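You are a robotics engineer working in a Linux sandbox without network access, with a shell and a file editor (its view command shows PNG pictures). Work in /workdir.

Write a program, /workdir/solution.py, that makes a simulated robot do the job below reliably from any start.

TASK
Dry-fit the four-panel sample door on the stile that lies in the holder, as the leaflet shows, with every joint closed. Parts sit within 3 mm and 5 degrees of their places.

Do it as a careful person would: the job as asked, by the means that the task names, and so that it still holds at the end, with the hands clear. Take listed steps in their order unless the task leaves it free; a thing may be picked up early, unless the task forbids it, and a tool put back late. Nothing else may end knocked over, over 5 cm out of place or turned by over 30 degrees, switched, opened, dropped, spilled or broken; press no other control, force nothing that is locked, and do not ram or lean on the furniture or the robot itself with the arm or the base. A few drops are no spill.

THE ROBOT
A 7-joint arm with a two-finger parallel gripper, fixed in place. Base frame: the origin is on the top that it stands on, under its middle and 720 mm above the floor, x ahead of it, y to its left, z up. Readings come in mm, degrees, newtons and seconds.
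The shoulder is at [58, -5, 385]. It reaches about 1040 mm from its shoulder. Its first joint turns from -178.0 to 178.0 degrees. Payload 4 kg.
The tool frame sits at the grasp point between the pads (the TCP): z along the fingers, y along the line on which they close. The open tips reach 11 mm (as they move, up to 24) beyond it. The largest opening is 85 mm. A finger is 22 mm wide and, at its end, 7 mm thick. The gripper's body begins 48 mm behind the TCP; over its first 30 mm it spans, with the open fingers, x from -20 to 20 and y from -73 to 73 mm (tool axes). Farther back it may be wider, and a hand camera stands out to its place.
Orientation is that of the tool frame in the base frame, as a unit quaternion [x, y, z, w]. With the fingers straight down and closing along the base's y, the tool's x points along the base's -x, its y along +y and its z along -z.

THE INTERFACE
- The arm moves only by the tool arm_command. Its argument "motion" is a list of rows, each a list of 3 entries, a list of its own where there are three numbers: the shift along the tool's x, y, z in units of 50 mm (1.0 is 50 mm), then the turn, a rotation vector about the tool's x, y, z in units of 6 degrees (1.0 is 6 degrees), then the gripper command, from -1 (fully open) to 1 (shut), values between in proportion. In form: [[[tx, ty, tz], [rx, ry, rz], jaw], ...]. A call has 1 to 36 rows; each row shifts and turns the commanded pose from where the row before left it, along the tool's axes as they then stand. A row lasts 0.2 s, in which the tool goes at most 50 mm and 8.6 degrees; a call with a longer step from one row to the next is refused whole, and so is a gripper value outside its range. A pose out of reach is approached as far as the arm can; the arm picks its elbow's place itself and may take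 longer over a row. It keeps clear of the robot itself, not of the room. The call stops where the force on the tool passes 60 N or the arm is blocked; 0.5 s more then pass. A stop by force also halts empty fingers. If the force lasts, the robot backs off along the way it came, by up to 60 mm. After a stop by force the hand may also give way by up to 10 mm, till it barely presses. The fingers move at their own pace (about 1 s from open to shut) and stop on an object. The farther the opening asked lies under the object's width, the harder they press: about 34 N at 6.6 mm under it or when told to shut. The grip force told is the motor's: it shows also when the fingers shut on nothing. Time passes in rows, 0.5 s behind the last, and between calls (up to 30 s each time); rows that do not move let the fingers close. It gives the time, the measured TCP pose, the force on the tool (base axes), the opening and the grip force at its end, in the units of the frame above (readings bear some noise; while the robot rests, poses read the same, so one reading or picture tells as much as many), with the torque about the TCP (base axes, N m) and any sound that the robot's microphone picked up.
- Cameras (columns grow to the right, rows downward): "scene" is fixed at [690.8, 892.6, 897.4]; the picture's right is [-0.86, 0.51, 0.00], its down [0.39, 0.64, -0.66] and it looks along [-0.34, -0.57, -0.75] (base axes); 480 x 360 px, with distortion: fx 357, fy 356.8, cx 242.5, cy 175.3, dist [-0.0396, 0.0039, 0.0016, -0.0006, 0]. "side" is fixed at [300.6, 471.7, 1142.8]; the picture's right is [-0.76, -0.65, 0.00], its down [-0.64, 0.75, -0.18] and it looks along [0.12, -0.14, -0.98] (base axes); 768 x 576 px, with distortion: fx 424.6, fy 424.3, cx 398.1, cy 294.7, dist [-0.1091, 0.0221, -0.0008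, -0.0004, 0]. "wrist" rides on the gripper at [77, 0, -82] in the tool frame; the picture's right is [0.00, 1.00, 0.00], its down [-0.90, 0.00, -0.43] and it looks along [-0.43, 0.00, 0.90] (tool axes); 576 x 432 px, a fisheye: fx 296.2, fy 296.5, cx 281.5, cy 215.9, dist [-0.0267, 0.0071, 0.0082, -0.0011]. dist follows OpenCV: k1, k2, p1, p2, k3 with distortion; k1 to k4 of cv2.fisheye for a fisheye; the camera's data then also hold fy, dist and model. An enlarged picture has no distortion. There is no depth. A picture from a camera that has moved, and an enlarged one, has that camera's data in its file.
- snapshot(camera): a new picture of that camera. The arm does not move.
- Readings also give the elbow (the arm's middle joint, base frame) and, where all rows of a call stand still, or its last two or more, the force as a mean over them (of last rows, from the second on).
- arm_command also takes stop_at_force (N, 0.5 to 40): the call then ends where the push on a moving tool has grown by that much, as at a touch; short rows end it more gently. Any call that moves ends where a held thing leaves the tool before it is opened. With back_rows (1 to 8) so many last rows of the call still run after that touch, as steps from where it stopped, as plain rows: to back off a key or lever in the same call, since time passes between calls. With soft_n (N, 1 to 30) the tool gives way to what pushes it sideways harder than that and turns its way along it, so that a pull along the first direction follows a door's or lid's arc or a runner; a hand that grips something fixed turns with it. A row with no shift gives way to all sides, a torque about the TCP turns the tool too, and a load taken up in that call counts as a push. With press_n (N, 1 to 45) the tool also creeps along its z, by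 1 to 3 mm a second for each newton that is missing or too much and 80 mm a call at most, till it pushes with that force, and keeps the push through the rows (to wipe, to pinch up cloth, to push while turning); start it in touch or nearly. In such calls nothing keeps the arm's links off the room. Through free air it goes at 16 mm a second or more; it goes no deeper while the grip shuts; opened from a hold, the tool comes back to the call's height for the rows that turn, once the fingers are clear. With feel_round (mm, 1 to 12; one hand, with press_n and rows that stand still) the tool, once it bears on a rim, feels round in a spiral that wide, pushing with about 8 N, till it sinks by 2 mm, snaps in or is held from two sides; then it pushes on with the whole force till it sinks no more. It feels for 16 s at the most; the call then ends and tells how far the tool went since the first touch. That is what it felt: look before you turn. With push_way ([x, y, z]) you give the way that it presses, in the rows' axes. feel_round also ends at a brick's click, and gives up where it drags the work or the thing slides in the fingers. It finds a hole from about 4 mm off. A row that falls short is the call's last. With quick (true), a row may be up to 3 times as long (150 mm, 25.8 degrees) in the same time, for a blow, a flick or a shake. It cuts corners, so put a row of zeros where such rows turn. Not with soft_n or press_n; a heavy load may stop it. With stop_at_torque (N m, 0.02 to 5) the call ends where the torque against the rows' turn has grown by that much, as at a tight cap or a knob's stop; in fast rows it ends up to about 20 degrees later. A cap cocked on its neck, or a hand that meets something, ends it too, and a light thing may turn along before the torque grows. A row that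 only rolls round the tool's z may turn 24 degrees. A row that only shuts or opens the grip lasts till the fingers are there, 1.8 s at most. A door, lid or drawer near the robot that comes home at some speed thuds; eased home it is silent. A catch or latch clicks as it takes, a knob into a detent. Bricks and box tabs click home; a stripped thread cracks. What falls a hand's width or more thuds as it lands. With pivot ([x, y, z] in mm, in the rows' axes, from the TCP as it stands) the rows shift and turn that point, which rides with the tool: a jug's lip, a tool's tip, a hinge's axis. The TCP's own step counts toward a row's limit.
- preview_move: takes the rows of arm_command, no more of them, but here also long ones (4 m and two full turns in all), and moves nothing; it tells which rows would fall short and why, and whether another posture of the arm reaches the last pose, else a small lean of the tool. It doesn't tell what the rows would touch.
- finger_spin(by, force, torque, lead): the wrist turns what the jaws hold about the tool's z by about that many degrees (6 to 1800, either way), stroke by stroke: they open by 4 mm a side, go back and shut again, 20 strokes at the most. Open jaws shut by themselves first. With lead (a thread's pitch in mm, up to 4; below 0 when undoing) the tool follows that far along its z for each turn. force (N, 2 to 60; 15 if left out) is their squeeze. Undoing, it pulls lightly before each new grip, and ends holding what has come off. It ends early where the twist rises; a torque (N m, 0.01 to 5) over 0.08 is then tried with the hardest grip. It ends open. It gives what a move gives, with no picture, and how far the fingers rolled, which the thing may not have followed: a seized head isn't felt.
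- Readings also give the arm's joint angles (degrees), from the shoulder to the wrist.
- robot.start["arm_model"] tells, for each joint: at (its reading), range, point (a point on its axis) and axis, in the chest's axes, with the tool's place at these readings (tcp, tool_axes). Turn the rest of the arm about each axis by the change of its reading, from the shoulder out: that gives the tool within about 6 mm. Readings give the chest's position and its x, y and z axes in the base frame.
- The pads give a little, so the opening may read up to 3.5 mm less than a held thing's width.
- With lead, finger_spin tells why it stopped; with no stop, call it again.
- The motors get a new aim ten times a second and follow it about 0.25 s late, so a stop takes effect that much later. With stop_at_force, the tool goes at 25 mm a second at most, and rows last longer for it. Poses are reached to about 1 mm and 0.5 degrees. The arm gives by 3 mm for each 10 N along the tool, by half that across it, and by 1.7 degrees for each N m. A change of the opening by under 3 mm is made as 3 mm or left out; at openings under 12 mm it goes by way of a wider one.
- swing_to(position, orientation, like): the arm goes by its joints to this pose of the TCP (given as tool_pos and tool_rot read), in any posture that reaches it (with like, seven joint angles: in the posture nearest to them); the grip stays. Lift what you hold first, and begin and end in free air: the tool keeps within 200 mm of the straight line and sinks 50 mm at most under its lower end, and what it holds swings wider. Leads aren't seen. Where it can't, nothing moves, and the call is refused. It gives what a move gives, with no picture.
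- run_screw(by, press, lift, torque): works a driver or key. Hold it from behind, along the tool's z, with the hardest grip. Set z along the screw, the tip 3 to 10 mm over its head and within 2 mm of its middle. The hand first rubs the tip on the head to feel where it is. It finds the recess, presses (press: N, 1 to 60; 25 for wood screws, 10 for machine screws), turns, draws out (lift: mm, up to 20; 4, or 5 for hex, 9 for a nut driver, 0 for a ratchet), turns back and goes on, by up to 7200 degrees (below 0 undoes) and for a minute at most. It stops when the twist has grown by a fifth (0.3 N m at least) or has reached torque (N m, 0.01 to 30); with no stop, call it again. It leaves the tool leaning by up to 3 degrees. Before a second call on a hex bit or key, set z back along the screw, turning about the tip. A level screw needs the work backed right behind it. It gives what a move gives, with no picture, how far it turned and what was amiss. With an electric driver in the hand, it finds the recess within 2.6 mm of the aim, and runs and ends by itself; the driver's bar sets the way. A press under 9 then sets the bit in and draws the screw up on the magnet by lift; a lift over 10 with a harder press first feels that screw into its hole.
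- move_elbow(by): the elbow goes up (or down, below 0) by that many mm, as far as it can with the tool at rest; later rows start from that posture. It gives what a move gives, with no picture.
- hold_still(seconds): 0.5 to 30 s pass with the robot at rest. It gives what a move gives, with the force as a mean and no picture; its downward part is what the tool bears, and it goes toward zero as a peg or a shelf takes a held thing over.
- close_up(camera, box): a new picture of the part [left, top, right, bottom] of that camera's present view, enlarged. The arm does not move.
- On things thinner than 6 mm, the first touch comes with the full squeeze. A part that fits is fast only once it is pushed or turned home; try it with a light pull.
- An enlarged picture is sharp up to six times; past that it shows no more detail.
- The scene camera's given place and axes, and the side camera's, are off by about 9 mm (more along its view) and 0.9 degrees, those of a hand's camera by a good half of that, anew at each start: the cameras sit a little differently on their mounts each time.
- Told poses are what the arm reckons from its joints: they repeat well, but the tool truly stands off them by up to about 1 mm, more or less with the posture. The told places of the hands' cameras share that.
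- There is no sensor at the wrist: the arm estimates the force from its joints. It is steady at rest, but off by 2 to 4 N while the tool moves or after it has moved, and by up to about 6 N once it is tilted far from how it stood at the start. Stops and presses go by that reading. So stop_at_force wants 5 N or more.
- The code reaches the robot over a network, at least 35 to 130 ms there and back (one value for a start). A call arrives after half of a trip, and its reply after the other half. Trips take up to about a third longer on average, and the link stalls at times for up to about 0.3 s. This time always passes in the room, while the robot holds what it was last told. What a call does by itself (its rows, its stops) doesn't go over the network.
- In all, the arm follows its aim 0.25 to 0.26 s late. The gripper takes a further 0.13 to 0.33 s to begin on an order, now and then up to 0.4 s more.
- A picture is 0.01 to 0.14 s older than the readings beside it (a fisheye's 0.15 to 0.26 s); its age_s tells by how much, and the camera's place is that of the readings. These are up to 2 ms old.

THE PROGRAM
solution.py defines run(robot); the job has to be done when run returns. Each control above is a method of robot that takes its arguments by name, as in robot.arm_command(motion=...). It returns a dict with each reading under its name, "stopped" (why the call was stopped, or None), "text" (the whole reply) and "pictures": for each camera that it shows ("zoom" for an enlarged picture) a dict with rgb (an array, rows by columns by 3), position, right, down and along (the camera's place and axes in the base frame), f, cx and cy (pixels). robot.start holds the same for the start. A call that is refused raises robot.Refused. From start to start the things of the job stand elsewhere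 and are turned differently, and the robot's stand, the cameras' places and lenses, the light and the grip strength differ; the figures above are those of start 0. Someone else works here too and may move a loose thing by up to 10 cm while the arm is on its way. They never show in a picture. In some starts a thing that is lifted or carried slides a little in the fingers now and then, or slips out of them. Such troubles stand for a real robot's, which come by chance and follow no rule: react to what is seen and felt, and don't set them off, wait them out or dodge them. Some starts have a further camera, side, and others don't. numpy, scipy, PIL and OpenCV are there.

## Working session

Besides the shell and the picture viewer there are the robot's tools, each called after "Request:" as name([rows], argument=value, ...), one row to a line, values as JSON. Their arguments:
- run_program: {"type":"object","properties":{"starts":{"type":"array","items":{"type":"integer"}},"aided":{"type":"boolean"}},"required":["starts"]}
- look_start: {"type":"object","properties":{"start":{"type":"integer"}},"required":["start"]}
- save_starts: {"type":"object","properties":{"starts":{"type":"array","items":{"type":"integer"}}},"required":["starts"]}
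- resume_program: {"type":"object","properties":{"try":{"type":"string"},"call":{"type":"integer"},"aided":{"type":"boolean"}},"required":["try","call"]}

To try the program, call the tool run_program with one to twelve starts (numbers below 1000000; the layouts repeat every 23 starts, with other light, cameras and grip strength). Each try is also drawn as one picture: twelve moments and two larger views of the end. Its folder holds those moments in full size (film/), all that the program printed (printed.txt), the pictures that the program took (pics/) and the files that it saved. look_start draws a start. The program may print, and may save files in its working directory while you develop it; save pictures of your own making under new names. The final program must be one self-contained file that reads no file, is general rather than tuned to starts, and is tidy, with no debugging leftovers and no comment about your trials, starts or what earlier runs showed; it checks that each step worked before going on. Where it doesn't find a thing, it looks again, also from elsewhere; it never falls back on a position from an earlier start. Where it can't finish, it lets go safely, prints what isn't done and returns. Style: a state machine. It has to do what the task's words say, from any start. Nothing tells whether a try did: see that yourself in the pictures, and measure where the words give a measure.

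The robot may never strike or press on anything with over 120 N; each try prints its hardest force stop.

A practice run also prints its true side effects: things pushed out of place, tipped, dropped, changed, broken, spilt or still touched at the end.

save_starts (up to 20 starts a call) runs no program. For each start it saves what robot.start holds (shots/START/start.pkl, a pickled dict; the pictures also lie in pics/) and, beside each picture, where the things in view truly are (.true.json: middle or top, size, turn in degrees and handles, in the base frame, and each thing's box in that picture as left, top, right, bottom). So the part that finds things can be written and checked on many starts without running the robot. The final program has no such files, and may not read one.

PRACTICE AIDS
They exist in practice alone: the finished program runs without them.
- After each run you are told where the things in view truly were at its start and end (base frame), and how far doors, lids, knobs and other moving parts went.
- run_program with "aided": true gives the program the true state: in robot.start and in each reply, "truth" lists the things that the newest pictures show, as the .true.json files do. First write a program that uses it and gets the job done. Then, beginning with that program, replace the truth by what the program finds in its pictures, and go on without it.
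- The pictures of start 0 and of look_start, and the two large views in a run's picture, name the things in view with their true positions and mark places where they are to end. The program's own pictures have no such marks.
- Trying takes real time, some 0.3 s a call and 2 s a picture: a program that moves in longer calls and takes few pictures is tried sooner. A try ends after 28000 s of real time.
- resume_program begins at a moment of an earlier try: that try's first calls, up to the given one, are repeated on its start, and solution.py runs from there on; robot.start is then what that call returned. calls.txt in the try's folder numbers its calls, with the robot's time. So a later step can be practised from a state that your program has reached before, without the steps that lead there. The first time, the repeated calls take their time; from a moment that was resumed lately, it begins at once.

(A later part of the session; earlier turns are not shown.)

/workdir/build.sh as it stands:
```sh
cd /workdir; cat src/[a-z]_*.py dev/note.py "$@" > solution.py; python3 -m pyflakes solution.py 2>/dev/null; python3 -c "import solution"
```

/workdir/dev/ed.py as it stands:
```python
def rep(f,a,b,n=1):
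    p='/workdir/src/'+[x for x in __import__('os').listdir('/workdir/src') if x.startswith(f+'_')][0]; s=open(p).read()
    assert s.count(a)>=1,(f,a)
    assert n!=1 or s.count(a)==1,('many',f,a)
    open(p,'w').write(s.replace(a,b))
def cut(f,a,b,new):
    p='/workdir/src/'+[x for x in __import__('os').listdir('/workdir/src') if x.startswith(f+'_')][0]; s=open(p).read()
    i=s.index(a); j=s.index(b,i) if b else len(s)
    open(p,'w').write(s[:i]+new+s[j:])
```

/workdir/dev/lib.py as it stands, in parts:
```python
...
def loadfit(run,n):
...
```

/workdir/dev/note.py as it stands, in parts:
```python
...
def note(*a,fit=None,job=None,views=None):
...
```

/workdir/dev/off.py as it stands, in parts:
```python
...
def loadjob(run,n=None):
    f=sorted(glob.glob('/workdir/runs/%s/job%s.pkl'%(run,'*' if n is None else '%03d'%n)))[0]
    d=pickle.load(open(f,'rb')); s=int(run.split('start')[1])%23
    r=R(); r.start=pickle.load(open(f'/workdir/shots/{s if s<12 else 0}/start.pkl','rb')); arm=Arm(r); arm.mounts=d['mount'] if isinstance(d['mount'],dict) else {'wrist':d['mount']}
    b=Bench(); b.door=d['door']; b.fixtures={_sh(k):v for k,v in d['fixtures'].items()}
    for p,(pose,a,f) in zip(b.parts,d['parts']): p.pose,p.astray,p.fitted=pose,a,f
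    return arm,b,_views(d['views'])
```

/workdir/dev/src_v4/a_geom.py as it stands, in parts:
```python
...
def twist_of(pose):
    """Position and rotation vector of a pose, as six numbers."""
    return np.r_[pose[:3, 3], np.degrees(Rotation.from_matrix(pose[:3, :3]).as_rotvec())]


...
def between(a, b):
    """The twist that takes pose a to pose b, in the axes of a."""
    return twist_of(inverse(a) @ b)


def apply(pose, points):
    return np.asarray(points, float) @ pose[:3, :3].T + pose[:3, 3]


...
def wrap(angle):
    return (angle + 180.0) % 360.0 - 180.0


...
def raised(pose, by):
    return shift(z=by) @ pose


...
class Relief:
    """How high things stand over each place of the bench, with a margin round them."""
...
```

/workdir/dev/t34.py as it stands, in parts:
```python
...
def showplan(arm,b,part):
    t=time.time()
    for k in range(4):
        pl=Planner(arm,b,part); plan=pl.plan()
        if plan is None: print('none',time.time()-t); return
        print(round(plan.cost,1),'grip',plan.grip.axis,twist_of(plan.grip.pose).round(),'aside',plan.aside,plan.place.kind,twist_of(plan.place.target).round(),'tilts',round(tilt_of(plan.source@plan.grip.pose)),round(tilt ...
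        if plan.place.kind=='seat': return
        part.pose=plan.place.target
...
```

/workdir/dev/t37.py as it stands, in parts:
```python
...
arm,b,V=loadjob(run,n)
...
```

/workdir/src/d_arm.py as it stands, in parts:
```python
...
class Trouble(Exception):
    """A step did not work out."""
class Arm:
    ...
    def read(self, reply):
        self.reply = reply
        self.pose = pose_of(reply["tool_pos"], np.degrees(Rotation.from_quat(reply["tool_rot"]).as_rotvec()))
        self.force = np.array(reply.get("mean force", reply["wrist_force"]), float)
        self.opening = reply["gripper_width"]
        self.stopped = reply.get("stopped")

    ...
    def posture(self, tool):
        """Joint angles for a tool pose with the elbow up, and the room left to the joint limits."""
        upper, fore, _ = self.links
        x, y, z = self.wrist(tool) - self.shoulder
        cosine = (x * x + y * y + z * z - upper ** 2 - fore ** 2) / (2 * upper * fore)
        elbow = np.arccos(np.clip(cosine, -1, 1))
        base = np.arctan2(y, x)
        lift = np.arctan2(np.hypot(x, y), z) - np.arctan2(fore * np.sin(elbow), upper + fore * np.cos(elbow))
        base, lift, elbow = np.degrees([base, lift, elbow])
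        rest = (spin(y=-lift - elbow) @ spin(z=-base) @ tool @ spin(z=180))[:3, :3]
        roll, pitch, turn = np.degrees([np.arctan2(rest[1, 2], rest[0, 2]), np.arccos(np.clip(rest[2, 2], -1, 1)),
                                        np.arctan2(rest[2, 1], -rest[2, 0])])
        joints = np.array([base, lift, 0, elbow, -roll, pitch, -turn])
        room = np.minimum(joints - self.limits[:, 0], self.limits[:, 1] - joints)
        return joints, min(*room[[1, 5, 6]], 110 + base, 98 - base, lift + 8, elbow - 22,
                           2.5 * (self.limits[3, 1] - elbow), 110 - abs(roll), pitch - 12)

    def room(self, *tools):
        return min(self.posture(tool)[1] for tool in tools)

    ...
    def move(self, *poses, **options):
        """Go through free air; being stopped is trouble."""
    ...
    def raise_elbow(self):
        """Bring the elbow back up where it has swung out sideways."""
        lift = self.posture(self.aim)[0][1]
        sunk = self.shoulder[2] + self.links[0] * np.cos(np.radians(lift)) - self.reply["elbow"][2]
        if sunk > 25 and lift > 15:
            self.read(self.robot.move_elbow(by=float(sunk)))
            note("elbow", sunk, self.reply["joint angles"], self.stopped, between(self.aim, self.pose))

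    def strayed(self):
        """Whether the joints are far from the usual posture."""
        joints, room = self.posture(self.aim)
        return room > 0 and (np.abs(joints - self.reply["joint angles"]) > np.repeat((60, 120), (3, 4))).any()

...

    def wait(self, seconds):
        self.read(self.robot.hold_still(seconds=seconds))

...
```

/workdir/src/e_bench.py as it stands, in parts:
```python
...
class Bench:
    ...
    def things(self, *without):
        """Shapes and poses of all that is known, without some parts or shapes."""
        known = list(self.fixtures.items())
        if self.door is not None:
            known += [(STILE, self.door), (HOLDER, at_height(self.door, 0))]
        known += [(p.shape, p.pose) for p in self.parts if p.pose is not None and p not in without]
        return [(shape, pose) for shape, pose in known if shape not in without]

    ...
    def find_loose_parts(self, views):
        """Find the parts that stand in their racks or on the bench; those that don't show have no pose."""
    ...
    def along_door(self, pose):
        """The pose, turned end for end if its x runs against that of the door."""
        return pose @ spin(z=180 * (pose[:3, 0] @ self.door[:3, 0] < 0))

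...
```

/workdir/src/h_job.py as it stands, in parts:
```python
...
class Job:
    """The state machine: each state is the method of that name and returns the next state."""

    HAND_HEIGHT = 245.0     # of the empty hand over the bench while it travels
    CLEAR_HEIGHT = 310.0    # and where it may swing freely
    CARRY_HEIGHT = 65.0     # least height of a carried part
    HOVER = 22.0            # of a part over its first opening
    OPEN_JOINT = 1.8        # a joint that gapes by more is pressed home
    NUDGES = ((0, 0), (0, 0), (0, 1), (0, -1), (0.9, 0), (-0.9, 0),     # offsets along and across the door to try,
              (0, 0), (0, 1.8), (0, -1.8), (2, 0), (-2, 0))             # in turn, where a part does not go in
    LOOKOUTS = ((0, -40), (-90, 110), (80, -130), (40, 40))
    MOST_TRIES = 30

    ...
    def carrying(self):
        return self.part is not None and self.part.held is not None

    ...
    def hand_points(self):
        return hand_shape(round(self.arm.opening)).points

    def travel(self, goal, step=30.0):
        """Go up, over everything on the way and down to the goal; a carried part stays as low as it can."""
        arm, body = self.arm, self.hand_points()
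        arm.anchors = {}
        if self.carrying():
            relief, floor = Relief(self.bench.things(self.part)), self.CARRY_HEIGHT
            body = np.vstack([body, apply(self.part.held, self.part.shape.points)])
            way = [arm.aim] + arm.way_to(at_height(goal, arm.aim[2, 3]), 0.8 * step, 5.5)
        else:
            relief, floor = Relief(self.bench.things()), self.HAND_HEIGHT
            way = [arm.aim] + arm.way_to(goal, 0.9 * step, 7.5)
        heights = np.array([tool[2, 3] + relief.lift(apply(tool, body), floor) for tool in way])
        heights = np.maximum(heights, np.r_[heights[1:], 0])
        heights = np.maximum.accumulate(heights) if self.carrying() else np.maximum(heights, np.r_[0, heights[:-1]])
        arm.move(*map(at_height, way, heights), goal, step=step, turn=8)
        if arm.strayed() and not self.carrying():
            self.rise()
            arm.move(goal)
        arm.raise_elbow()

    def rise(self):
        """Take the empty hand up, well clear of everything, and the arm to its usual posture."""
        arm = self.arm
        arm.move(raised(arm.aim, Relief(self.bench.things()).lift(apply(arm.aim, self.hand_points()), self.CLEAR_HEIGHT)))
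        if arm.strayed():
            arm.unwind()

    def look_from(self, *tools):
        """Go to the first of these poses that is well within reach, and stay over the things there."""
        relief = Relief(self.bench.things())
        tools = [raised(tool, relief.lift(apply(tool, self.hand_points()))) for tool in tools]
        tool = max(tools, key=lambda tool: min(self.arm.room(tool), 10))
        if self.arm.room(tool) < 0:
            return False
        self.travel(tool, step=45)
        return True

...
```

```bash
cd /workdir && cat src/b_vision.py src/c_survey.py
```

```text
# ----------------------------------------------------------------------------
# Vision: fitting the edges of known shapes to pictures
# ----------------------------------------------------------------------------

class View:
    """A picture with its lens, its pose and the solids that may block its sight."""

    def __init__(self, picture):
        self.rgb = np.asarray(picture["rgb"], np.float32)
        axes = np.column_stack([picture["right"], picture["down"], picture["along"]])
        self.pose = self.told = pose_of(picture["position"], np.degrees(Rotation.from_matrix(axes).as_rotvec()))
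        self.focal = np.array([picture["f"], picture.get("fy", picture["f"])], float)
        self.centre = np.array([picture["cx"], picture["cy"]], float)
        self.model, self.dist = picture.get("model"), picture.get("dist")
        self.size = np.array(self.rgb.shape[1::-1])
        self.hand = None
        self.blockers = []
        self.blurred = {}
        self.unblocked = None

    def project(self, points):
        """Pixels of points in the base frame; far outside for those out of sight."""
        p = apply(inverse(self.pose), points)
        flat = p[..., :2] / np.maximum(p[..., 2:], 1e-3)
        r = np.maximum(norm(flat), 1e-9)[..., None]
        if self.model == "fisheye":
            angle = np.arctan(r)
            flat = flat / r * angle * np.polyval([*self.dist[::-1], 1], angle ** 2)
        elif self.model == "radial":
            k1, k2, p1, p2, k3 = self.dist
            x, y, rr = flat[..., :1], flat[..., 1:], np.minimum(r * r, 4)
            flat = flat * np.polyval([k3, k2, k1, 1], rr) + np.concatenate(
                [2 * p1 * x * y + p2 * (rr + 2 * x * x), p1 * (rr + 2 * y * y) + 2 * p2 * x * y], -1)
        return np.where(r < 2.2, flat * self.focal + self.centre, -1e4)

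    def shows(self, pixels, margin=3):
        return ((pixels > margin) & (pixels < self.size - 1 - margin)).all(-1)

    def sees(self, points, blockers):
        seen = self.shows(self.project(points))
        for shape, pose, margin in blockers + self.blockers:
            local = inverse(pose)
            seen[seen] = ~shape.hides(apply(local, self.pose[:3, 3]), apply(local, points[seen]),
                                      margin)
        return seen

    def frame(self, points, margin):
        """The box for an enlarged picture that holds those of the points that are in sight."""
        pixels = self.project(points[self.sees(points, [])])
        if not len(pixels):
            return [0, 0, *self.size.tolist()]
        low, high = pixels.min(0) - margin, pixels.max(0) + margin
        half = np.clip((high - low) / 2, self.size[0] / 12, self.size / 2)
        middle = np.clip((low + high) / 2, half, self.size - half)
        return np.r_[middle - half, middle + half].round().tolist()

    def clear(self):
        """The pixels that none of the blockers covers."""
        if self.unblocked is None:
            covered = np.zeros(self.rgb.shape[:2], np.uint8)
            for shape, pose, _ in self.blockers:
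                for solid in shape.solids:
                    rim = (solid[:, None] + solid) / 2
                    pixels = self.project(apply(pose, rim.reshape(-1, 3)))
                    pixels = pixels[pixels[:, 0] > -1e3].astype(np.int32)
                    if len(pixels):
                        cv2.fillConvexPoly(covered, cv2.convexHull(pixels), 1)
            self.unblocked = cv2.dilate(covered, np.ones((13, 13))) == 0
        return self.unblocked

    def sample(self, pixels, blur):
        if blur not in self.blurred:
            self.blurred[blur] = cv2.GaussianBlur(self.rgb, (0, 0), blur)
        grid = pixels.reshape(len(pixels), -1, 2).astype(np.float32)
        colours = cv2.remap(self.blurred[blur], grid, None, cv2.INTER_LINEAR,
                            borderMode=cv2.BORDER_REPLICATE)
        return colours.reshape(*pixels.shape[:-1], 3)


class Probe:
    """What one picture shows across each visible edge point of a shape."""

    def __init__(self, view, shape, pose, others, reach, step=1):
        points = apply(pose, shape.points)
        blockers = [(shape, pose, -0.05)] + [(s, p, 0.3) for s, p in others]
        eye = apply(inverse(pose), view.pose[:3, 3])
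        fronts = (np.einsum("nij,nj->ni", shape.faces, eye - shape.points) > 0).sum(1)
        index = np.flatnonzero(fronts > 0)
        index = index[view.sees(points[index], blockers)]
        pixels = view.project(points[index])
        along = view.project(points[index] + shape.tangents[index] @ pose[:3, :3].T) - pixels
        depth = norm(points[index] - view.pose[:3, 3])
        facing = norm(along) * depth / view.focal[0]
        keep = (facing > 0.12) & ~self.crowded(pixels, along, depth, shape.lines[index])
        self.index, self.pixels = index[keep], pixels[keep]
        crease = np.sqrt(np.clip(1 - shape.faces[self.index].prod(1).sum(1), 0, 1))
        self.weight = np.minimum(facing[keep] * 1.5, 1) * np.where(fronts[self.index] == 1, 1.0, crease / 2)
        along = along[keep] / norm(along[keep])[:, None]
        self.normal = along[:, ::-1] * (1, -1)
        self.step, self.reach = step, reach
        local = shape.points[self.index]
        self.slopes = np.column_stack(
            [((view.project(apply(pose @ from_twist(0.02 * unit), local)) - self.pixels)
              * self.normal).sum(1) for unit in np.eye(6)]) / (0.02 * step)
        self.offsets = np.zeros((len(local), 2 * reach + 1))
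        self.peaks = self.offsets.copy()
        if len(local):
            self.find_peaks(view, along)

    @staticmethod
    def crowded(pixels, along, depth, lines):
        """Points that lie too close beside a nearer, parallel edge to be told from it."""
        hidden = np.zeros(len(pixels), bool)
        if len(pixels) > 1:
            unit = along / np.maximum(norm(along), 1e-6)[:, None]
            radius = max(4.0, 1.5 * np.percentile(norm(along), 90))
            i, j = cKDTree(pixels).query_pairs(radius, output_type="ndarray").T
            across = np.abs(((pixels[j] - pixels[i]) * unit[i, ::-1] * (1, -1)).sum(1))
            close = (lines[i] != lines[j]) & (across < 3) & (np.abs((unit[i] * unit[j]).sum(1)) > 0.95)
            close &= np.abs(depth[i] - depth[j]) > 3
            hidden[np.where(depth[i] > depth[j], i, j)[close]] = True
        return hidden

    def find_peaks(self, view, along):
        across = np.arange(-self.reach - 2, self.reach + 3) * self.step
        grid = (self.pixels[:, None, None] + across[:, None, None] * self.normal[:, None, None]
                + np.array([-2, -1, 0, 1, 2])[:, None] * 1.2 * along[:, None, None])
        colours = view.sample(grid, 0.7 * self.step).mean(2)
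        rise = norm(colours[:, 2:] - colours[:, :-2]) / 2
        left, mid, right = rise[:, :-2], rise[:, 1:-1], rise[:, 2:]
        strength = np.maximum(mid - 1.5, 0)
        strength *= (mid >= left) & (mid > right) & view.shows(grid[:, 2:-2, 2], 1)
        self.peaks = strength / (strength + 7)
        bend = np.minimum(left - 2 * mid + right, -1e-6)
        self.offsets = (np.arange(-self.reach, self.reach + 1)
                        + np.clip(0.5 * (left - right) / bend, -0.5, 0.5))

    def match(self, twist, width):
        """The offset and the worth of the best edge near where the twist puts each point."""
        worth = self.peaks * np.exp(-0.5 * ((self.offsets - (self.slopes @ twist)[:, None]) / width) ** 2)
        best = worth.argmax(1)[:, None]
        return (np.take_along_axis(self.offsets, best, 1)[:, 0],
                np.take_along_axis(worth, best, 1)[:, 0])


class Fit:
    """The pose of a shape that best explains its edges in some pictures.

    spread holds the expected error of the guess, as a twist about the pivot.
    score is the share of the visible edges that were found, and support the
    same for the edges that fix each axis.
    """

    REACH = 30

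    def __init__(self, views, shape, guess, spread, others=(), pivot=(0, 0, 0)):
        self.views, self.shape, self.others = views, shape, list(others)
        self.guess = self.pose = guess
        self.basis = np.diag(np.asarray(spread, float))
        self.basis[:3, 3:] = np.radians(np.cross(pivot, self.basis[3:, 3:])).T
        self.support, self.seen = np.zeros(6), np.zeros(6)
        self.covariance = self.basis @ self.basis.T
        self.count, self.score = 0, 0.0
        slopes = np.vstack([probe.slopes for probe in self.probes(1)]) @ self.basis
        if len(slopes) < 8:
            return
        travel = 2.5 * np.percentile(norm(slopes), 90)
        while travel > 3:
            step = int(np.ceil(travel / self.REACH))
            self.search(travel / step, step)
            travel = 5 * step * (step > 1)
        for widths in ((2.5, 2, 1.5, 1.2), (1.5, 1.2, 1.0), (1.0, 1.0)):
            self.refine(widths)

    def probes(self, reach, step=1):
        return [Probe(v, self.shape, self.pose, self.others, reach, step) for v in self.views]

    def search(self, travel, step):
        """Scatter poses that move the edges by up to travel steps, then finer ones round the best."""
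        probes = self.probes(self.REACH + 8, step)
        slopes = np.vstack([probe.slopes for probe in probes]) @ self.basis
        if len(slopes) < 8:
            return
        table = np.vstack([probe.peaks * probe.weight[:, None] for probe in probes])
        axes = np.linalg.eigh(slopes.T @ slopes)[1]
        unit = 1 / np.maximum(np.percentile(np.abs(slopes @ axes), 98, 0), 1e-6)
        telling = np.minimum(norm(slopes @ axes * unit), 1.5)
        table *= (telling / telling.mean())[:, None]
        thin = slice(None, None, len(slopes) // 500 + 1)
        slopes, table = slopes[thin].astype(np.float32), np.pad(table[thin], ((0, 0), (1, 1)))
        columns = np.arange(table.shape[1])
        off = np.linalg.solve(self.basis, between(self.guess, self.pose))
        random = np.random.default_rng(0)
        cloud, size = np.zeros((1, 6)), travel / 2
        for width, keep in ((travel / 6 + 1, 150), (travel / 12 + 1, 60), (1.5, 30), (1.1, 10), (0.9, 1)):
            soft = (table[:, None] * np.exp(-0.5 * ((columns[:, None] - columns) / width) ** 2)).max(2)
            jumps = random.standard_t(3, (2400, 6)) * np.minimum(size * unit, 1.0)
            cloud = np.vstack([cloud, np.resize(cloud, jumps.shape) + jumps @ axes.T])
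            column = np.clip(cloud.astype(np.float32) @ slopes.T + len(columns) / 2, 0, len(columns) - 1)
            score = soft[np.arange(len(soft)), column.astype(np.int16)].sum(1)
            score -= 0.4 * ((cloud + off) ** 2).sum(1)
            cloud, size = cloud[np.argsort(-score)[:keep]], 0.5 * width
        self.pose = self.pose @ from_twist(self.basis @ cloud[0])

    def refine(self, widths):
        probes = self.probes(7)
        slopes = np.vstack([p.slopes for p in probes])
        if not len(slopes):
            return
        share = np.concatenate([p.weight for p in probes])
        prior = inverse(self.basis @ self.basis.T)
        off, twist = between(self.guess, self.pose), np.zeros(6)
        for width in widths:
            offset, worth = map(np.concatenate, zip(*(p.match(twist, width) for p in probes)))
            weighted = slopes.T * worth * share / 1.5
            self.covariance = inverse(weighted @ slopes + prior)
            twist = self.covariance @ (weighted @ offset - prior @ off)
        self.pose = self.pose @ from_twist(twist)
        found = worth > 0.2
        pull = (slopes / np.maximum(np.abs(slopes).max(0), 1e-9)) ** 2 * share[:, None]
        self.seen = pull.sum(0)
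        self.support = found @ pull / np.maximum(self.seen, 1e-9)
        self.count, self.score = len(found), float(found @ share / share.sum())


def calibrate(fits, stile):
    """How the hand camera sits on its mount, where the stile is, and how many of its fits agree with both."""
    arm_error = np.diag([0.35, 0.35, 0.35, 0.05, 0.05, 0.05]) ** 2
    seen = [(fit.views[0].told, inverse(fit.views[0].pose) @ fit.pose,
             np.linalg.cholesky(inverse(fit.covariance + arm_error)).T) for fit in fits]
    spread = np.array([4, 4, 6, 0.6, 0.6, 0.6, 30, 30, 0.4, 0.08, 0.05, 5])

    def errors(x):
        mount, pose = from_twist(x[:6]), stile @ from_twist(x[6:])
        return np.concatenate([w @ between(pose, told @ mount @ relative)
                               for told, relative, w in seen] + [x / spread])

    x = np.zeros(12)
    for loss in ("soft_l1", "cauchy"):
        x = least_squares(errors, x, loss=loss, f_scale=2.0).x
    misses = np.abs(errors(x)[:-len(x)]).reshape(-1, 6).max(1)
    return from_twist(x[:6]), stile @ from_twist(x[6:]), int((misses < 6).sum())


# ----------------------------------------------------------------------------
# Survey: finding things on the bench without a guess
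# ----------------------------------------------------------------------------

class Survey:
    """Pictures laid flat onto level planes, in which the top outlines of things are sought."""

    CELL = 3.0
    BINS = 12

    def __init__(self, views, middle=(250, 0), half=900):
        self.views = views
        self.origin = np.asarray(middle[:2], float) - half
        steps = np.arange(0, 2 * half, self.CELL)
        self.grid = np.stack(np.meshgrid(steps, steps), -1) + self.origin
        self.planes = {}
        self.bench, self.bare = self.find_bench()
        self.open = self.bench & ~self.bare

    def flatten(self, view, z):
        """The picture as it falls on the plane at height z, and where that is valid."""
        points = np.dstack([self.grid, np.full(self.grid.shape[:2], z)])
        pixels = view.project(points)
        cells = np.clip(pixels, 0, view.size - 1).astype(int)
        valid = view.shows(pixels) & view.clear()[cells[..., 1], cells[..., 0]]
        return view.sample(pixels, 0.7), valid

    def find_bench(self):
        """The cells within the bench top, and those where its green shows."""
        bare = np.zeros(self.grid.shape[:2], bool)
        for view in self.views:
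            flat, valid = self.flatten(view, 0.0)
            bare |= valid & is_green(flat)
        bare = cv2.morphologyEx(bare.astype(np.uint8), cv2.MORPH_OPEN, np.ones((3, 3)))
        _, labels, stats, _ = cv2.connectedComponentsWithStats(bare)
        large = np.isin(labels, 1 + np.flatnonzero(stats[1:, cv2.CC_STAT_AREA] > 400))
        bench = np.zeros_like(bare)
        if large.any():
            cv2.fillConvexPoly(bench, cv2.convexHull(cv2.findNonZero(large.astype(np.uint8))), 1)
        return cv2.dilate(bench, np.ones((21, 21))) > 0, bare > 0

    def edges(self, z):
        """For each direction of a normal, how plainly the pictures show an edge at this height."""
        if z not in self.planes:
            angles = np.pi * np.arange(self.BINS) / self.BINS
            total = np.zeros((self.BINS, *self.grid.shape[:2]), np.float32)
            count = np.zeros(self.grid.shape[:2], np.float32)
            for view in self.views:
                flat, valid = self.flatten(view, z)
                gx, gy = (cv2.Sobel(flat, cv2.CV_32F, *axis) / 8 for axis in ((1, 0), (0, 1)))
                xx, xy, yy = (gx * gx).sum(2), (gx * gy).sum(2), (gy * gy).sum(2)
                strength = np.sqrt(xx + yy)
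                strength = valid * strength / (strength + 12) / (xx + yy + 1e-3)
                for k, angle in enumerate(angles):
                    agree = (xx - yy) * float(np.cos(2 * angle)) + 2 * xy * float(np.sin(2 * angle))
                    total[k] += np.maximum(agree * strength, 0)
                count += valid
            total /= np.maximum(count, 1)
            self.planes[z] = np.stack([cv2.GaussianBlur(t, (0, 0), 0.8) for t in total])
        return self.planes[z]

    def cells(self, points):
        return np.rint((np.asarray(points)[..., :2] - self.origin) / self.CELL).astype(np.int32)

    def cover(self, things, view=None, margin=0):
        """The cells that lie under things, or behind them as a picture has it."""
        covered = np.zeros(self.bare.shape, np.uint8)
        for corners in (apply(pose, solid) for shape, pose in things for solid in shape.solids):
            if view is not None:
                eye = view.pose[:3, 3]
                corners = eye + (corners - eye) * eye[2] / np.maximum(eye[2] - corners[:, 2:], 20)
            cv2.fillConvexPoly(covered, cv2.convexHull(self.cells(corners)), 1)
        return cv2.dilate(covered, np.ones((2 * margin + 1,) * 2)) > 0

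    def claim(self, shape, pose):
        """Leave the room that a known thing takes out of further searches."""
        self.open &= ~self.cover([(shape, pose)])

    def stands_free(self, shape, pose):
        """Whether the bench shows round most of a place, and not within it."""
        rim = np.array([(x, y, 0) for x in np.linspace(-1, 1, 9) for y in (-1, 1)] + [(-1, 0, 0), (1, 0, 0)])
        shares = []
        for points in (rim * (shape.high + 9), rim * (shape.high - 7)):
            columns, rows = np.clip(self.cells(apply(pose, points)), 0, len(self.bare) - 1).T
            shares.append(self.bare[rows, columns].mean())
        return shares[0] > 0.4 and shares[1] < 0.3

    def candidates(self, outline, count=4):
        """The likeliest places, as (score, pose on the bench), of an outline of (z, length, width, x, y)."""
        height, width = self.bare.shape
        spots = np.flatnonzero(self.open)
        if not len(spots):
            return []
        sides = []
        for z, length, across, x, y in outline:
            for axis, (run, gap) in enumerate(((length, across), (across, length))):
                marks = np.linspace(-0.45, 0.45, int(np.clip(run / 14, 3, 14))) * run
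                points = np.array(list(itertools.product(marks, (-gap / 2, gap / 2))))
                sides.append((z, axis, (points[:, ::-1] if axis else points) + (x, y)))
        yaws = np.arange(0, 180, 1.5 if outline[0][1] > 300 else 3.0)
        best, best_yaw = np.zeros(len(spots)), np.zeros(len(spots))
        for yaw in yaws:
            sums, weights = np.zeros((2, len(spots)), np.float32), np.zeros(2)
            for z, axis, points in sides:
                normal = round((yaw + 90 * (1 - axis)) * self.BINS / 180) % self.BINS
                plane = self.edges(z)[normal].ravel()
                steps = np.rint(points @ spin(z=yaw)[:2, :2].T / self.CELL).astype(int) @ (1, width)
                for step in steps:
                    sums[axis] += plane.take(spots + step, mode="clip")
                weights[axis] += len(steps)
            score = np.sqrt(sums[0] * sums[1] / weights.prod())
            best_yaw[score > best] = yaw
            best = np.maximum(best, score)
        places, found = self.grid.reshape(-1, 2)[spots], []
        for _ in range(count):
            k = best.argmax()
            found.append((float(best[k]), shift(*places[k]) @ spin(z=best_yaw[k])))
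            best[norm(places - places[k]) < 15] = 0
        return found


class Hull:
    """The room over the bench, with the votes of the pictures on where a thing is.

    Each picture votes along its lines of sight: for, where it shows the colour of
    the thing, and against, where it shows the bench.
    """

    LAYER = 4.0
    LAYERS = 68

    def __init__(self, survey, maps, things=()):
        self.survey = survey
        self.size = np.array([survey.CELL, survey.CELL, self.LAYER])
        self.origin = np.r_[survey.origin, -self.LAYER / 2]
        self.votes = np.zeros((self.LAYERS, *survey.bare.shape), np.float32)
        for view, votes in zip(survey.views, maps):
            x, y, z = (view.pose[:3, 3] - self.origin) / self.size
            for k, layer in enumerate(self.votes):
                scale = z / max(z - k, 5)
                warp = np.array([[scale, 0, x * (1 - scale)], [0, scale, y * (1 - scale)]])
                layer += cv2.warpAffine(votes, warp, layer.shape, flags=cv2.INTER_LINEAR | cv2.WARP_INVERSE_MAP)
        self.votes[0] = -len(maps)
        for shape, pose in things:
            corners = self.cells(apply(pose, shape.corners()))
            cells = np.mgrid[tuple(map(slice, corners.min(0), corners.max(0) + 1))].reshape(3, -1).T
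            inside = shape.distance(apply(inverse(pose), cells * self.size + self.origin)) < -1
            self.votes[tuple(cells[inside].T[::-1])] = -len(maps)

    def cells(self, points):
        cells = np.rint((points - self.origin) / self.size).astype(int)
        return np.clip(cells, 0, np.array(self.votes.shape[::-1]) - 1)

    def likely_places(self, count, random):
        """Points over the bench, drawn where the votes are high."""
        votes = (self.votes * self.survey.bench).ravel()
        cells = np.flatnonzero(votes > 0.3 * max(votes.max(), 1))
        if not len(cells):
            return np.zeros((0, 3))
        drawn = random.choice(cells, count, p=votes[cells] ** 3 / (votes[cells] ** 3).sum())
        return np.column_stack(np.unravel_index(drawn, self.votes.shape)[::-1]) * self.size + self.origin

    def search(self, shape, count):
        """The poses of a shape that gather the most votes."""
        random, body, turns = np.random.default_rng(0), shape.body(100), Rotation.random(20000, 0)
        places = self.likely_places(len(turns), random)
        if not len(places):
            return []
        places -= turns.apply(random.choice(body, len(turns))) / 2
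        swing = 1 / np.maximum(np.sqrt((shape.high ** 2).sum() - shape.high ** 2), 25)
        for size, keep in ((14, 400), (10, 200), (7, 100), (5, 60), (3.5, 40), (2.5, 30), (2, 20), (0, count)):
            points = np.einsum("nij,pj->npi", turns.as_matrix(), body) + places[:, None]
            scores = self.votes[tuple(self.cells(points).T[::-1])].mean(0) - places[:, 2] / 400
            best = self.distinct(np.argsort(-scores)[:2500], places, turns, shape.high, keep)
            if size:
                jumps = random.normal(size=(6000, 6)) * size * random.uniform(0.2, 1, (6000, 1))
                jumps[:len(best)] = 0
                best = np.resize(best, len(jumps))
                places = places[best] + jumps[:, :3]
                turns = turns[best] * Rotation.from_rotvec(jumps[:, 3:] * swing)
        note("hull", scores[best].round(2))
        return [pose_of(places[k], np.degrees(turns[k].as_rotvec())) for k in best]

    @staticmethod
    def distinct(order, places, turns, half, count):
        """The first few in the order that differ in where they are or how they lie."""
        axes = turns[order].as_matrix()
        spread = np.einsum("nij,j,nkj->nik", axes, half, axes).reshape(-1, 9)
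        marks, kept = np.hstack([places[order], spread]), []
        while len(order) and len(kept) < count:
            kept.append(order[0])
            far = norm(marks - marks[0]) > 9
            order, marks = order[far], marks[far]
        return np.array(kept)


def wood_maps(survey, parts, racks, others):
    """Votes for the pale wood of the door where none of the known parts accounts for it."""
    flats, zones = [], []
    for view in survey.views:
        flat, valid = survey.flatten(view, 0.0)
        red, green, blue = np.moveaxis(flat, -1, 0)
        bins = np.dstack([flat.mean(2) / 16, (red - green + 30) / 5, (red - blue + 30) / 8])
        zone = np.select([~valid, survey.cover(parts, view), survey.cover(parts, view, 2),
                          survey.cover(others, view, 3), survey.cover(racks, view, 2)], [0, 1, 0, 0, 2], 3)
        flats.append((np.clip(bins, 0, 19).astype(int) @ (400, 20, 1), valid & is_green(flat)))
        zones.append(zone)
    colours, green = map(np.array, zip(*flats))
    zones = np.array(zones)
    shares = np.array([np.bincount(colours[(zones == zone) & ~green], minlength=8000) for zone in range(4)])
    shares = gaussian_filter((shares / (shares.sum(1, keepdims=True) + 1)).reshape(4, 20, 20, 20), (0, 1, 0.7, 0.7))
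    shares = shares.reshape(4, -1)
    pale = np.clip(3 * shares[1] / (shares[1] + shares + 1e-4) - 1.2, 0, 1)
    return np.where(green, -2, pale[zones, colours] * (zones >= 2)).astype(np.float32)


def find_leaflet(survey):
    """The pose of the leaflet in which its face covers the most white, and the least else, in the pictures."""
    random, maps = np.random.default_rng(0), []
    for view in survey.views:
        white = (view.rgb.min(2) > 0.82 * np.percentile(view.rgb.min(2), 99.5)).astype(np.uint8)
        white = cv2.morphologyEx(white, cv2.MORPH_OPEN, np.ones((3, 3)))
        white = cv2.morphologyEx(white, cv2.MORPH_CLOSE, np.ones((13, 13))) & ~is_green(view.rgb)
        maps.append(np.pad(view.clear() * (2.0 * white - 1), 1))
    across, up = random.uniform(-1, 1, (2, 150))
    face = np.column_stack([across, up, (1 + up) / 2]) * LEAFLET.high
    cloud = np.column_stack([random.choice(survey.grid[survey.bench], 3000), random.uniform(0, 360, 3000)])
    for size, keep in ((30, 60), (15, 20), (7, 5), (3, 1), (0, 1)):
        turns = Rotation.from_euler("z", cloud[:, 2:], degrees=True)
        points = np.einsum("nij,pj->npi", turns.as_matrix(), face) + (cloud * (1, 1, 0))[:, None]
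        normals, scores = turns.apply((0, -LEAFLET.high[2], 2 * LEAFLET.high[1])), 0
        for view, votes in zip(survey.views, maps):
            rays = view.pose[:3, 3] - points
            area = np.maximum((rays * normals[:, None]).sum(2), 0) / norm(rays) ** 3
            pixels = np.clip(view.project(points) + 1, 0, view.size + 1).astype(int)
            scores = scores + (area * votes[pixels[..., 1], pixels[..., 0]]).sum(1)
        best = cloud[np.argsort(-scores)[:keep]]
        cloud = np.resize(best, (600, 3)) + size * random.normal(size=(600, 3)) * (1, 1, 0.3)
    return Fit(survey.views, LEAFLET, shift(*best[0, :2]) @ spin(z=best[0, 2]), (12, 12, 0.5, 0.1, 0.1, 4)).pose


def is_green(rgb):
    red, green, blue = np.moveaxis(rgb, -1, 0)
    return (green > 1.12 * red + 2) & (green > 0.98 * blue)


HOLDER_OUTLINE = ([(STILE_TOP, STILE_LENGTH, THICK, 0, 0), (12, 470, 100, 0, 0)]
                  + [(36, 22, 67, s * 224, 0) for s in (-1, 1)]
                  + [(36, 89, 67, s * 145.5, 0) for s in (-1, 1)])
STILE_OUTLINE = [(STILE_HEIGHT, STILE_LENGTH, THICK, 0, 0)]
MUNTIN_OUTLINE = {bay: [(MUNTIN_HEIGHT, width - 2, THICK, 0, 0)] for bay, width in BAY_WIDTH.items()}
BLOCK_OUTLINE = [(34, 100, 270, 0, 0)]
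STAND_OUTLINE = [(SLOT_FLOOR, 130, 220, 0, 0)] + [(SLOT_TOP, 130, 23, 0, y) for y in STAND_SLOTS]
```

```bash
cd /workdir && cp -r src dev/src_v5 && cat > /tmp/e1.py <<'EOF'
exec(open('/workdir/dev/ed.py').read())
cut('d','        joints = np.array([base, lift, 0, elbow, -roll, pitch, -turn])','    def room(self','''        ease = max(min(110 - abs(roll), pitch - 12), 5)     # a wrist that is straight or bent back is a last choice
        if abs(roll) > 110:
            roll, pitch, turn = wrap(roll + 180), -pitch, wrap(turn + 180)
        joints = np.array([base, lift, 0, elbow, -roll, pitch, -turn])
        room = np.minimum(joints - self.limits[:, 0], self.limits[:, 1] - joints)
        return joints, min(*room[[1, 5, 6]], 110 + base, 98 - base, lift + 8, elbow - 22, 2.5 * room[3], ease,
                           self.limits[6, 1] - abs(turn + roll) * (pitch < 25))

''')
cut('d','    def strayed(self):','    def wait(self','''    def far_from(self, tool, base_or_hand=60.0):
        """Whether the joints are far from the usual posture at a pose."""
        joints, room = self.posture(tool)
        slack = (base_or_hand, 60, 60, 120, 120, 120, 2 * base_or_hand)
        return room > 0 and (np.abs(joints - self.reply["joint angles"]) > slack).any()

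    def swing(self, tool):
        """Go by the joints to a pose, and to the usual posture there."""
        self.read(self.robot.swing_to(position=tool[:3, 3].tolist(), like=self.posture(tool)[0].tolist(),
                                      orientation=Rotation.from_matrix(tool[:3, :3]).as_quat().tolist()))
        note("swing", self.posture(tool)[0], self.reply["joint angles"], self.stopped, between(tool, self.pose))
        self.aim = self.pose
        if self.stopped:
            raise Trouble(f"the arm stopped short: {self.stopped}")

''')
rep('h','''            relief, floor = Relief(self.bench.things()), self.HAND_HEIGHT
''','''            relief, floor = Relief(self.bench.things()), self.HAND_HEIGHT
            if arm.far_from(self.aloft(goal), 30):
                arm.move(self.aloft(arm.aim), step=step)
                arm.swing(self.aloft(goal))
''')
rep('h','''        if arm.strayed() and not self.carrying():
            self.rise()
            arm.move(goal)
        arm.raise_elbow()
''','''        arm.raise_elbow()
''')
cut('h','    def rise(self):','    def look_from','''    def aloft(self, tool):
        """The pose raised, if need be, to where the hand may swing freely."""
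        return raised(tool, max(self.CLEAR_HEIGHT - apply(tool, self.hand_points())[:, 2].min(), 0))

    def rise(self):
        """Take the empty hand up, well clear of everything, and the arm to its usual posture."""
        self.arm.move(self.aloft(self.arm.aim))
        if self.arm.far_from(self.arm.aim):
            self.arm.swing(self.arm.aim)

''')
rep('h','CLEAR_HEIGHT = 310.0 ','CLEAR_HEIGHT = 325.0 ')
EOF
python3 /tmp/e1.py; sh build.sh; cat dev/t37.py; grep -n "ON_END" src/*.py
```

```text
exec(open('/workdir/dev/off.py').read())
run,n,m,k=sys.argv[1],int(sys.argv[2]),int(sys.argv[3]),int(sys.argv[4])
arm,b,V=loadjob(run,n)
b.find_loose_parts(V)
part=b.parts[k]; part.pose=loadfit(run,m)['pose']; part.astray=True
print(part.name,part.pose)
pl=Planner(arm,b,part)
ok=[(g,t) for g in pl.all_grips for t in part.twins if pl.hand_cost(part.pose@t,g,0,1)<np.inf]
print('grips ok',len(ok),sorted({round(tilt_of(part.pose@t@g.pose)) for g,t in ok}))
for p in pl.places:
  if p.kind=='slot':
    n1=[g for g,t in ok if pl.within_reach(p.target@g.pose)]
    n2=[g for g in n1 if pl.hand_cost(p.target,g)<np.inf]
    n3=[g for g in pl.all_grips if g.axis==1 and pl.hand_cost(p.target,g,0,1)<np.inf]
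    print(p.kind,twist_of(p.site)[[0,1,5]],twist_of(p.rest)[2:],len(n1),len(n2),len(n3),bool(pl.route_from(p,0)),bool(pl.route_from(p,1)))
p=[p for p in pl.places if p.kind=='slot'][2]
print([ (q.kind,round(q.cost,1)) for q in pl.places[::4]][:12], len(pl.places))
for g in pl.all_grips:
  for t in part.twins:
    if g.axis==1 and pl.hand_cost(p.target@t,g,0,1)<np.inf:
        sp=[q for q in pl.places if q.kind=='spot' and pl.within_reach(q.target@g.pose)]
        print(twist_of(g.pose).round(),round(tilt_of(p.target@t@g.pose)),len(sp),sum(bool(pl.route_from(q,0)) for q in sp),sum(pl.hand_cost(q.target,g)<np.inf for q in sp))
src/e_bench.py:8:UPRIGHT, ON_END, ON_SIDE = np.eye(4), spin(y=90), spin(x=90)
src/e_bench.py:241:        in_slots, on_spots = {"rail": ((), (ON_SIDE, ON_END)),
src/e_bench.py:242:                              "panel": ((UPRIGHT, ON_END), (ON_SIDE,)),
src/e_bench.py:243:                              "muntin": ((ON_END,), (UPRIGHT, ON_SIDE)),
src/e_bench.py:244:                              "stile": ((), (UPRIGHT, ON_END, ON_SIDE))}[part.kind]
```

```bash
cd /workdir && cat dev/t34.py dev/off.py | head -80; time python3 dev/t37.py 025_start4 76 78 5 2>&1 | cut -c1-150 | head -50
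```

```text
exec(open('/workdir/dev/off.py').read())
def showplan(arm,b,part):
    t=time.time()
    for k in range(4):
        pl=Planner(arm,b,part); plan=pl.plan()
        if plan is None: print('none',time.time()-t); return
        print(round(plan.cost,1),'grip',plan.grip.axis,twist_of(plan.grip.pose).round(),'aside',plan.aside,plan.place.kind,twist_of(plan.place.target).round(),'tilts',round(tilt_of(plan.source@plan.grip.pose)),round(tilt_of(plan.place.target@plan.grip.pose)),'t %.1f'%(time.time()-t))
        if plan.place.kind=='seat': return
        part.pose=plan.place.target
if __name__=='__main__':
  for run,n,m in (('024_start10',145,147),('024_start3',196,198)):
    arm,b,V=loadjob(run,n)
    b.find_loose_parts(V)
    part=b.parts[-1]; part.pose=b.along_door(loadfit(run,m)['pose']); part.astray=True
    print(part.pose)
    showplan(arm,b,part)
exec(open('/workdir/dev/lib.py').read())
def truth(s):
    T={}
    for f in glob.glob(f'/workdir/shots/{s}/pics/*.true.json'):
        for t in json.load(open(f))['things']:
            T[(t['name'],tuple(t['centre']))]=t
    return list(T.values())
def views(s,run='009'):
    st=pickle.load(open(f'/workdir/shots/{s}/start.pkl','rb'))
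    tool=pose_of(st['tool_pos'],np.degrees(Rotation.from_quat(st['tool_rot']).as_rotvec()))
    cam=inverse(tool)@View(st['pictures']['wrist']).told
    V=[]
    for f in sorted(glob.glob(f'/workdir/runs/{run}_start{s}/pics/*_wrist.png'))[1:]:
        v=View(load(f)); v.blockers=[(hand_shape(85,False),v.told@inverse(cam),1.0)]; V.append(v)
    return V
def note(*a,**k): pass
class R: pass
def offline(s):
    r=R(); r.start=pickle.load(open(f'/workdir/shots/{s}/start.pkl','rb')); arm=Arm(r)
    V=views(s); T=truth(s); b=Bench()
    d=[t for t in T if t['name']=='door stile' and t['tilt']==0][0]
    b.door=shift(*d['centre'])@spin(z=d['yaw'])
    t0=time.time(); b.find_loose_parts(V); 
    return arm,b,T,time.time()-t0

def _views(L):
    vs=[]
    for x in L:
        v=View.__new__(View); v.__dict__.update(x); v.rgb=cv2.imdecode(x['jpg'],1).astype(np.float32); v.blurred={}; v.unblocked=None
        v.blockers=[(_sh(s),p,m) for s,p,m in x['blockers']]; vs.append(v)
    return vs
def loadjob(run,n=None):
    f=sorted(glob.glob('/workdir/runs/%s/job%s.pkl'%(run,'*' if n is None else '%03d'%n)))[0]
    d=pickle.load(open(f,'rb')); s=int(run.split('start')[1])%23
    r=R(); r.start=pickle.load(open(f'/workdir/shots/{s if s<12 else 0}/start.pkl','rb')); arm=Arm(r); arm.mounts=d['mount'] if isinstance(d['mount'],dict) else {'wrist':d['mount']}
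    b=Bench(); b.door=d['door']; b.fixtures={_sh(k):v for k,v in d['fixtures'].items()}
    for p,(pose,a,f) in zip(b.parts,d['parts']): p.pose,p.astray,p.fitted=pose,a,f
    return arm,b,_views(d['views'])
short muntin (step 4) [[ -0.16   0.     0.99 431.16]
 [  0.99  -0.     0.16 368.08]
 [  0.     1.    -0.    12.54]
 [  0.     0.     0.     1.  ]]
grips ok 104 [0, 15, 30, 45]
slot [235.64 643.57  82.01] [56.  0. 90.  0.] 0 0 0 False True
slot [235.64 643.57  82.01] [  56.    127.28    0.   -127.28] 0 0 0 False True
slot [235.64 643.57  82.01] [ 56.   127.28   0.   127.28] 6 6 56 False True
slot [235.64 643.57  82.01] [ 56.  -0. -90.  -0.] 6 6 56 False True
slot [176.23 651.91  82.01] [56.  0. 90.  0.] 0 0 0 False True
slot [176.23 651.91  82.01] [  56.    127.28    0.   -127.28] 0 0 0 False True
slot [176.23 651.91  82.01] [ 56.   127.28   0.   127.28] 6 6 42 False True
slot [176.23 651.91  82.01] [ 56.  -0. -90.  -0.] 6 6 42 False True
[('slot', 0), ('slot', 0), ('spot', np.float64(0.0)), ('spot', np.float64(0.0)), ('spot', np.float64(0.0)), ('spot', np.float64(0.0)), ('spot', np.flo
[ 45.   0.   8. 154.   0. -93.] 28 23 20 0
[  45.   -0.    8.   -0. -118.   -0.] 28 16 14 8
[ 45.  -0.  -8.  -0. -62.  -0.] 28 23 20 0
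[  45.    0.   -8.   93.    0. -154.] 28 16 14 8
[ 43.   0.  10. 160.   0. -83.] 35 23 21 0
[ 43.  -0. -10.  -0. -55.  -0.] 35 23 21 0
[  47.    0.   -7.  143.    0. -110.] 15 0 0 0
[  47.   -0.   -7.   -0. -105.   -0.] 15 0 0 0
[ 47.  -0.   7.  -0. -75.  -0.] 15 0 0 0
[  47.    0.    7.  110.    0. -143.] 15 0 0 0
[ 29.   0.  12. 166.   0. -69.] 45 29 27 16
[ 29.  -0. -12.  -0. -45.  -0.] 45 29 27 16
[ 41.   0.  12. 166.   0. -69.] 45 29 27 16
[ 41.  -0. -12.  -0. -45.  -0.] 45 29 27 16
[ 31.   0.  10. 160.   0. -83.] 35 25 23 0
[ 31.  -0. -10.  -0. -55.  -0.] 35 25 23 0
[  48.    0.  -13.  127.    0. -127.] 0 0 0 0
[  48.    0.  -13.  127.    0. -127.] 0 0 0 0
[ 48.  -0. -13.  -0. -90.  -0.] 0 0 0 0
[ 48.  -0. -13.  -0. -90.  -0.] 0 0 0 0
[ 48.  -0.  13.  -0. -90.  -0.] 0 0 0 0
[ 48.  -0.  13.  -0. -90.  -0.] 0 0 0 0
[  48.    0.   13.  127.    0. -127.] 0 0 0 0
[  48.    0.   13.  127.    0. -127.] 0 0 0 0
[ 33.   0.   8. 154.   0. -93.] 28 22 20 0
[  33.   -0.    8.   -0. -118.   -0.] 28 15 14 9
[ 33.  -0.  -8.  -0. -62.  -0.] 28 22 20 0
[  33.    0.   -8.   93.    0. -154.] 28 15 14 9
[  35.    0.   -7.  143.    0. -110.] 15 0 0 0
[  35.   -0.   -7.   -0. -105.   -0.] 15 0 0 0
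[ 35.  -0.   7.  -0. -75.  -0.] 15 0 0 0
[  35.    0.    7.  110.    0. -143.] 15 0 0 0
[ 19.   0.  10. 160.   0. -83.] 35 27 25 0
[ 19.  -0. -10.  -0. -55.  -0.] 35 27 25 0
[  36.    0.  -13.  127.    0. -127.] 0 0 0 0
[  36.    0.  -13.  127.    0. -127.] 0 0 0 0
real	0m23.647s
user	0m26.318s
sys	0m0.162s
```

```bash
cd /workdir && cat > dev/t38.py <<'EOF'
src=open('/workdir/dev/t34.py').read().split("if __name__")[0]; exec(src)
run,n,m,k=sys.argv[1],int(sys.argv[2]),int(sys.argv[3]),int(sys.argv[4])
arm,b,V=loadjob(run,n)
b.find_loose_parts(V)
part=b.parts[k]; part.pose=loadfit(run,m)['pose']; part.astray=True
if part.kind=='stile': part.pose=b.along_door(part.pose)
print(part.name,twist_of(part.pose)); showplan(arm,b,part)
EOF
python3 dev/t38.py 025_start4 76 78 5; python3 dev/t34.py | grep -v '^ *\['
```

```text
short muntin (step 4) [431.16 368.08  12.54  64.68  76.13  76.23]
49.2 grip 2 [  40.  -13.   -0.   42. -101. -101.] aside 0 slot [176. 652.  66.  63. -73.  63.] tilts 45 45 t 17.9
24.9 grip 1 [ 29.  -0. -12.  -0. -45.  -0.] aside 0 spot [ 358. -273.   15.  180.    0.   -0.] tilts 45 45 t 28.4
5.3 grip 1 [ 18.   0.  17. 178.  -0.  23.] aside 0 seat [266. 181. 121.   0.   0. -90.] tilts 15 15 t 29.0
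34.0 grip 2 [  15.  -20.   -0.   42. -101. -101.] aside 0 spot [ 356. -274.  212.  -69.  -69.  -69.] tilts 45 45 t 1.6
15.7 grip 1 [  12.   -0.   13.   -0. -150.   -0.] aside 0 seat [264. 270. 212.   0.   0.  90.] tilts 60 30 t 1.6
33.5 grip 2 [  39.  -20.   -0.   42. -101. -101.] aside 0 spot [ 357. -275.  212.  -69.  -69.  -69.] tilts 48 45 t 1.9
15.7 grip 1 [  12.   -0.   13.   -0. -150.   -0.] aside 0 seat [265. 269. 212.  -0.   0.  90.] tilts 60 30 t 1.9
```

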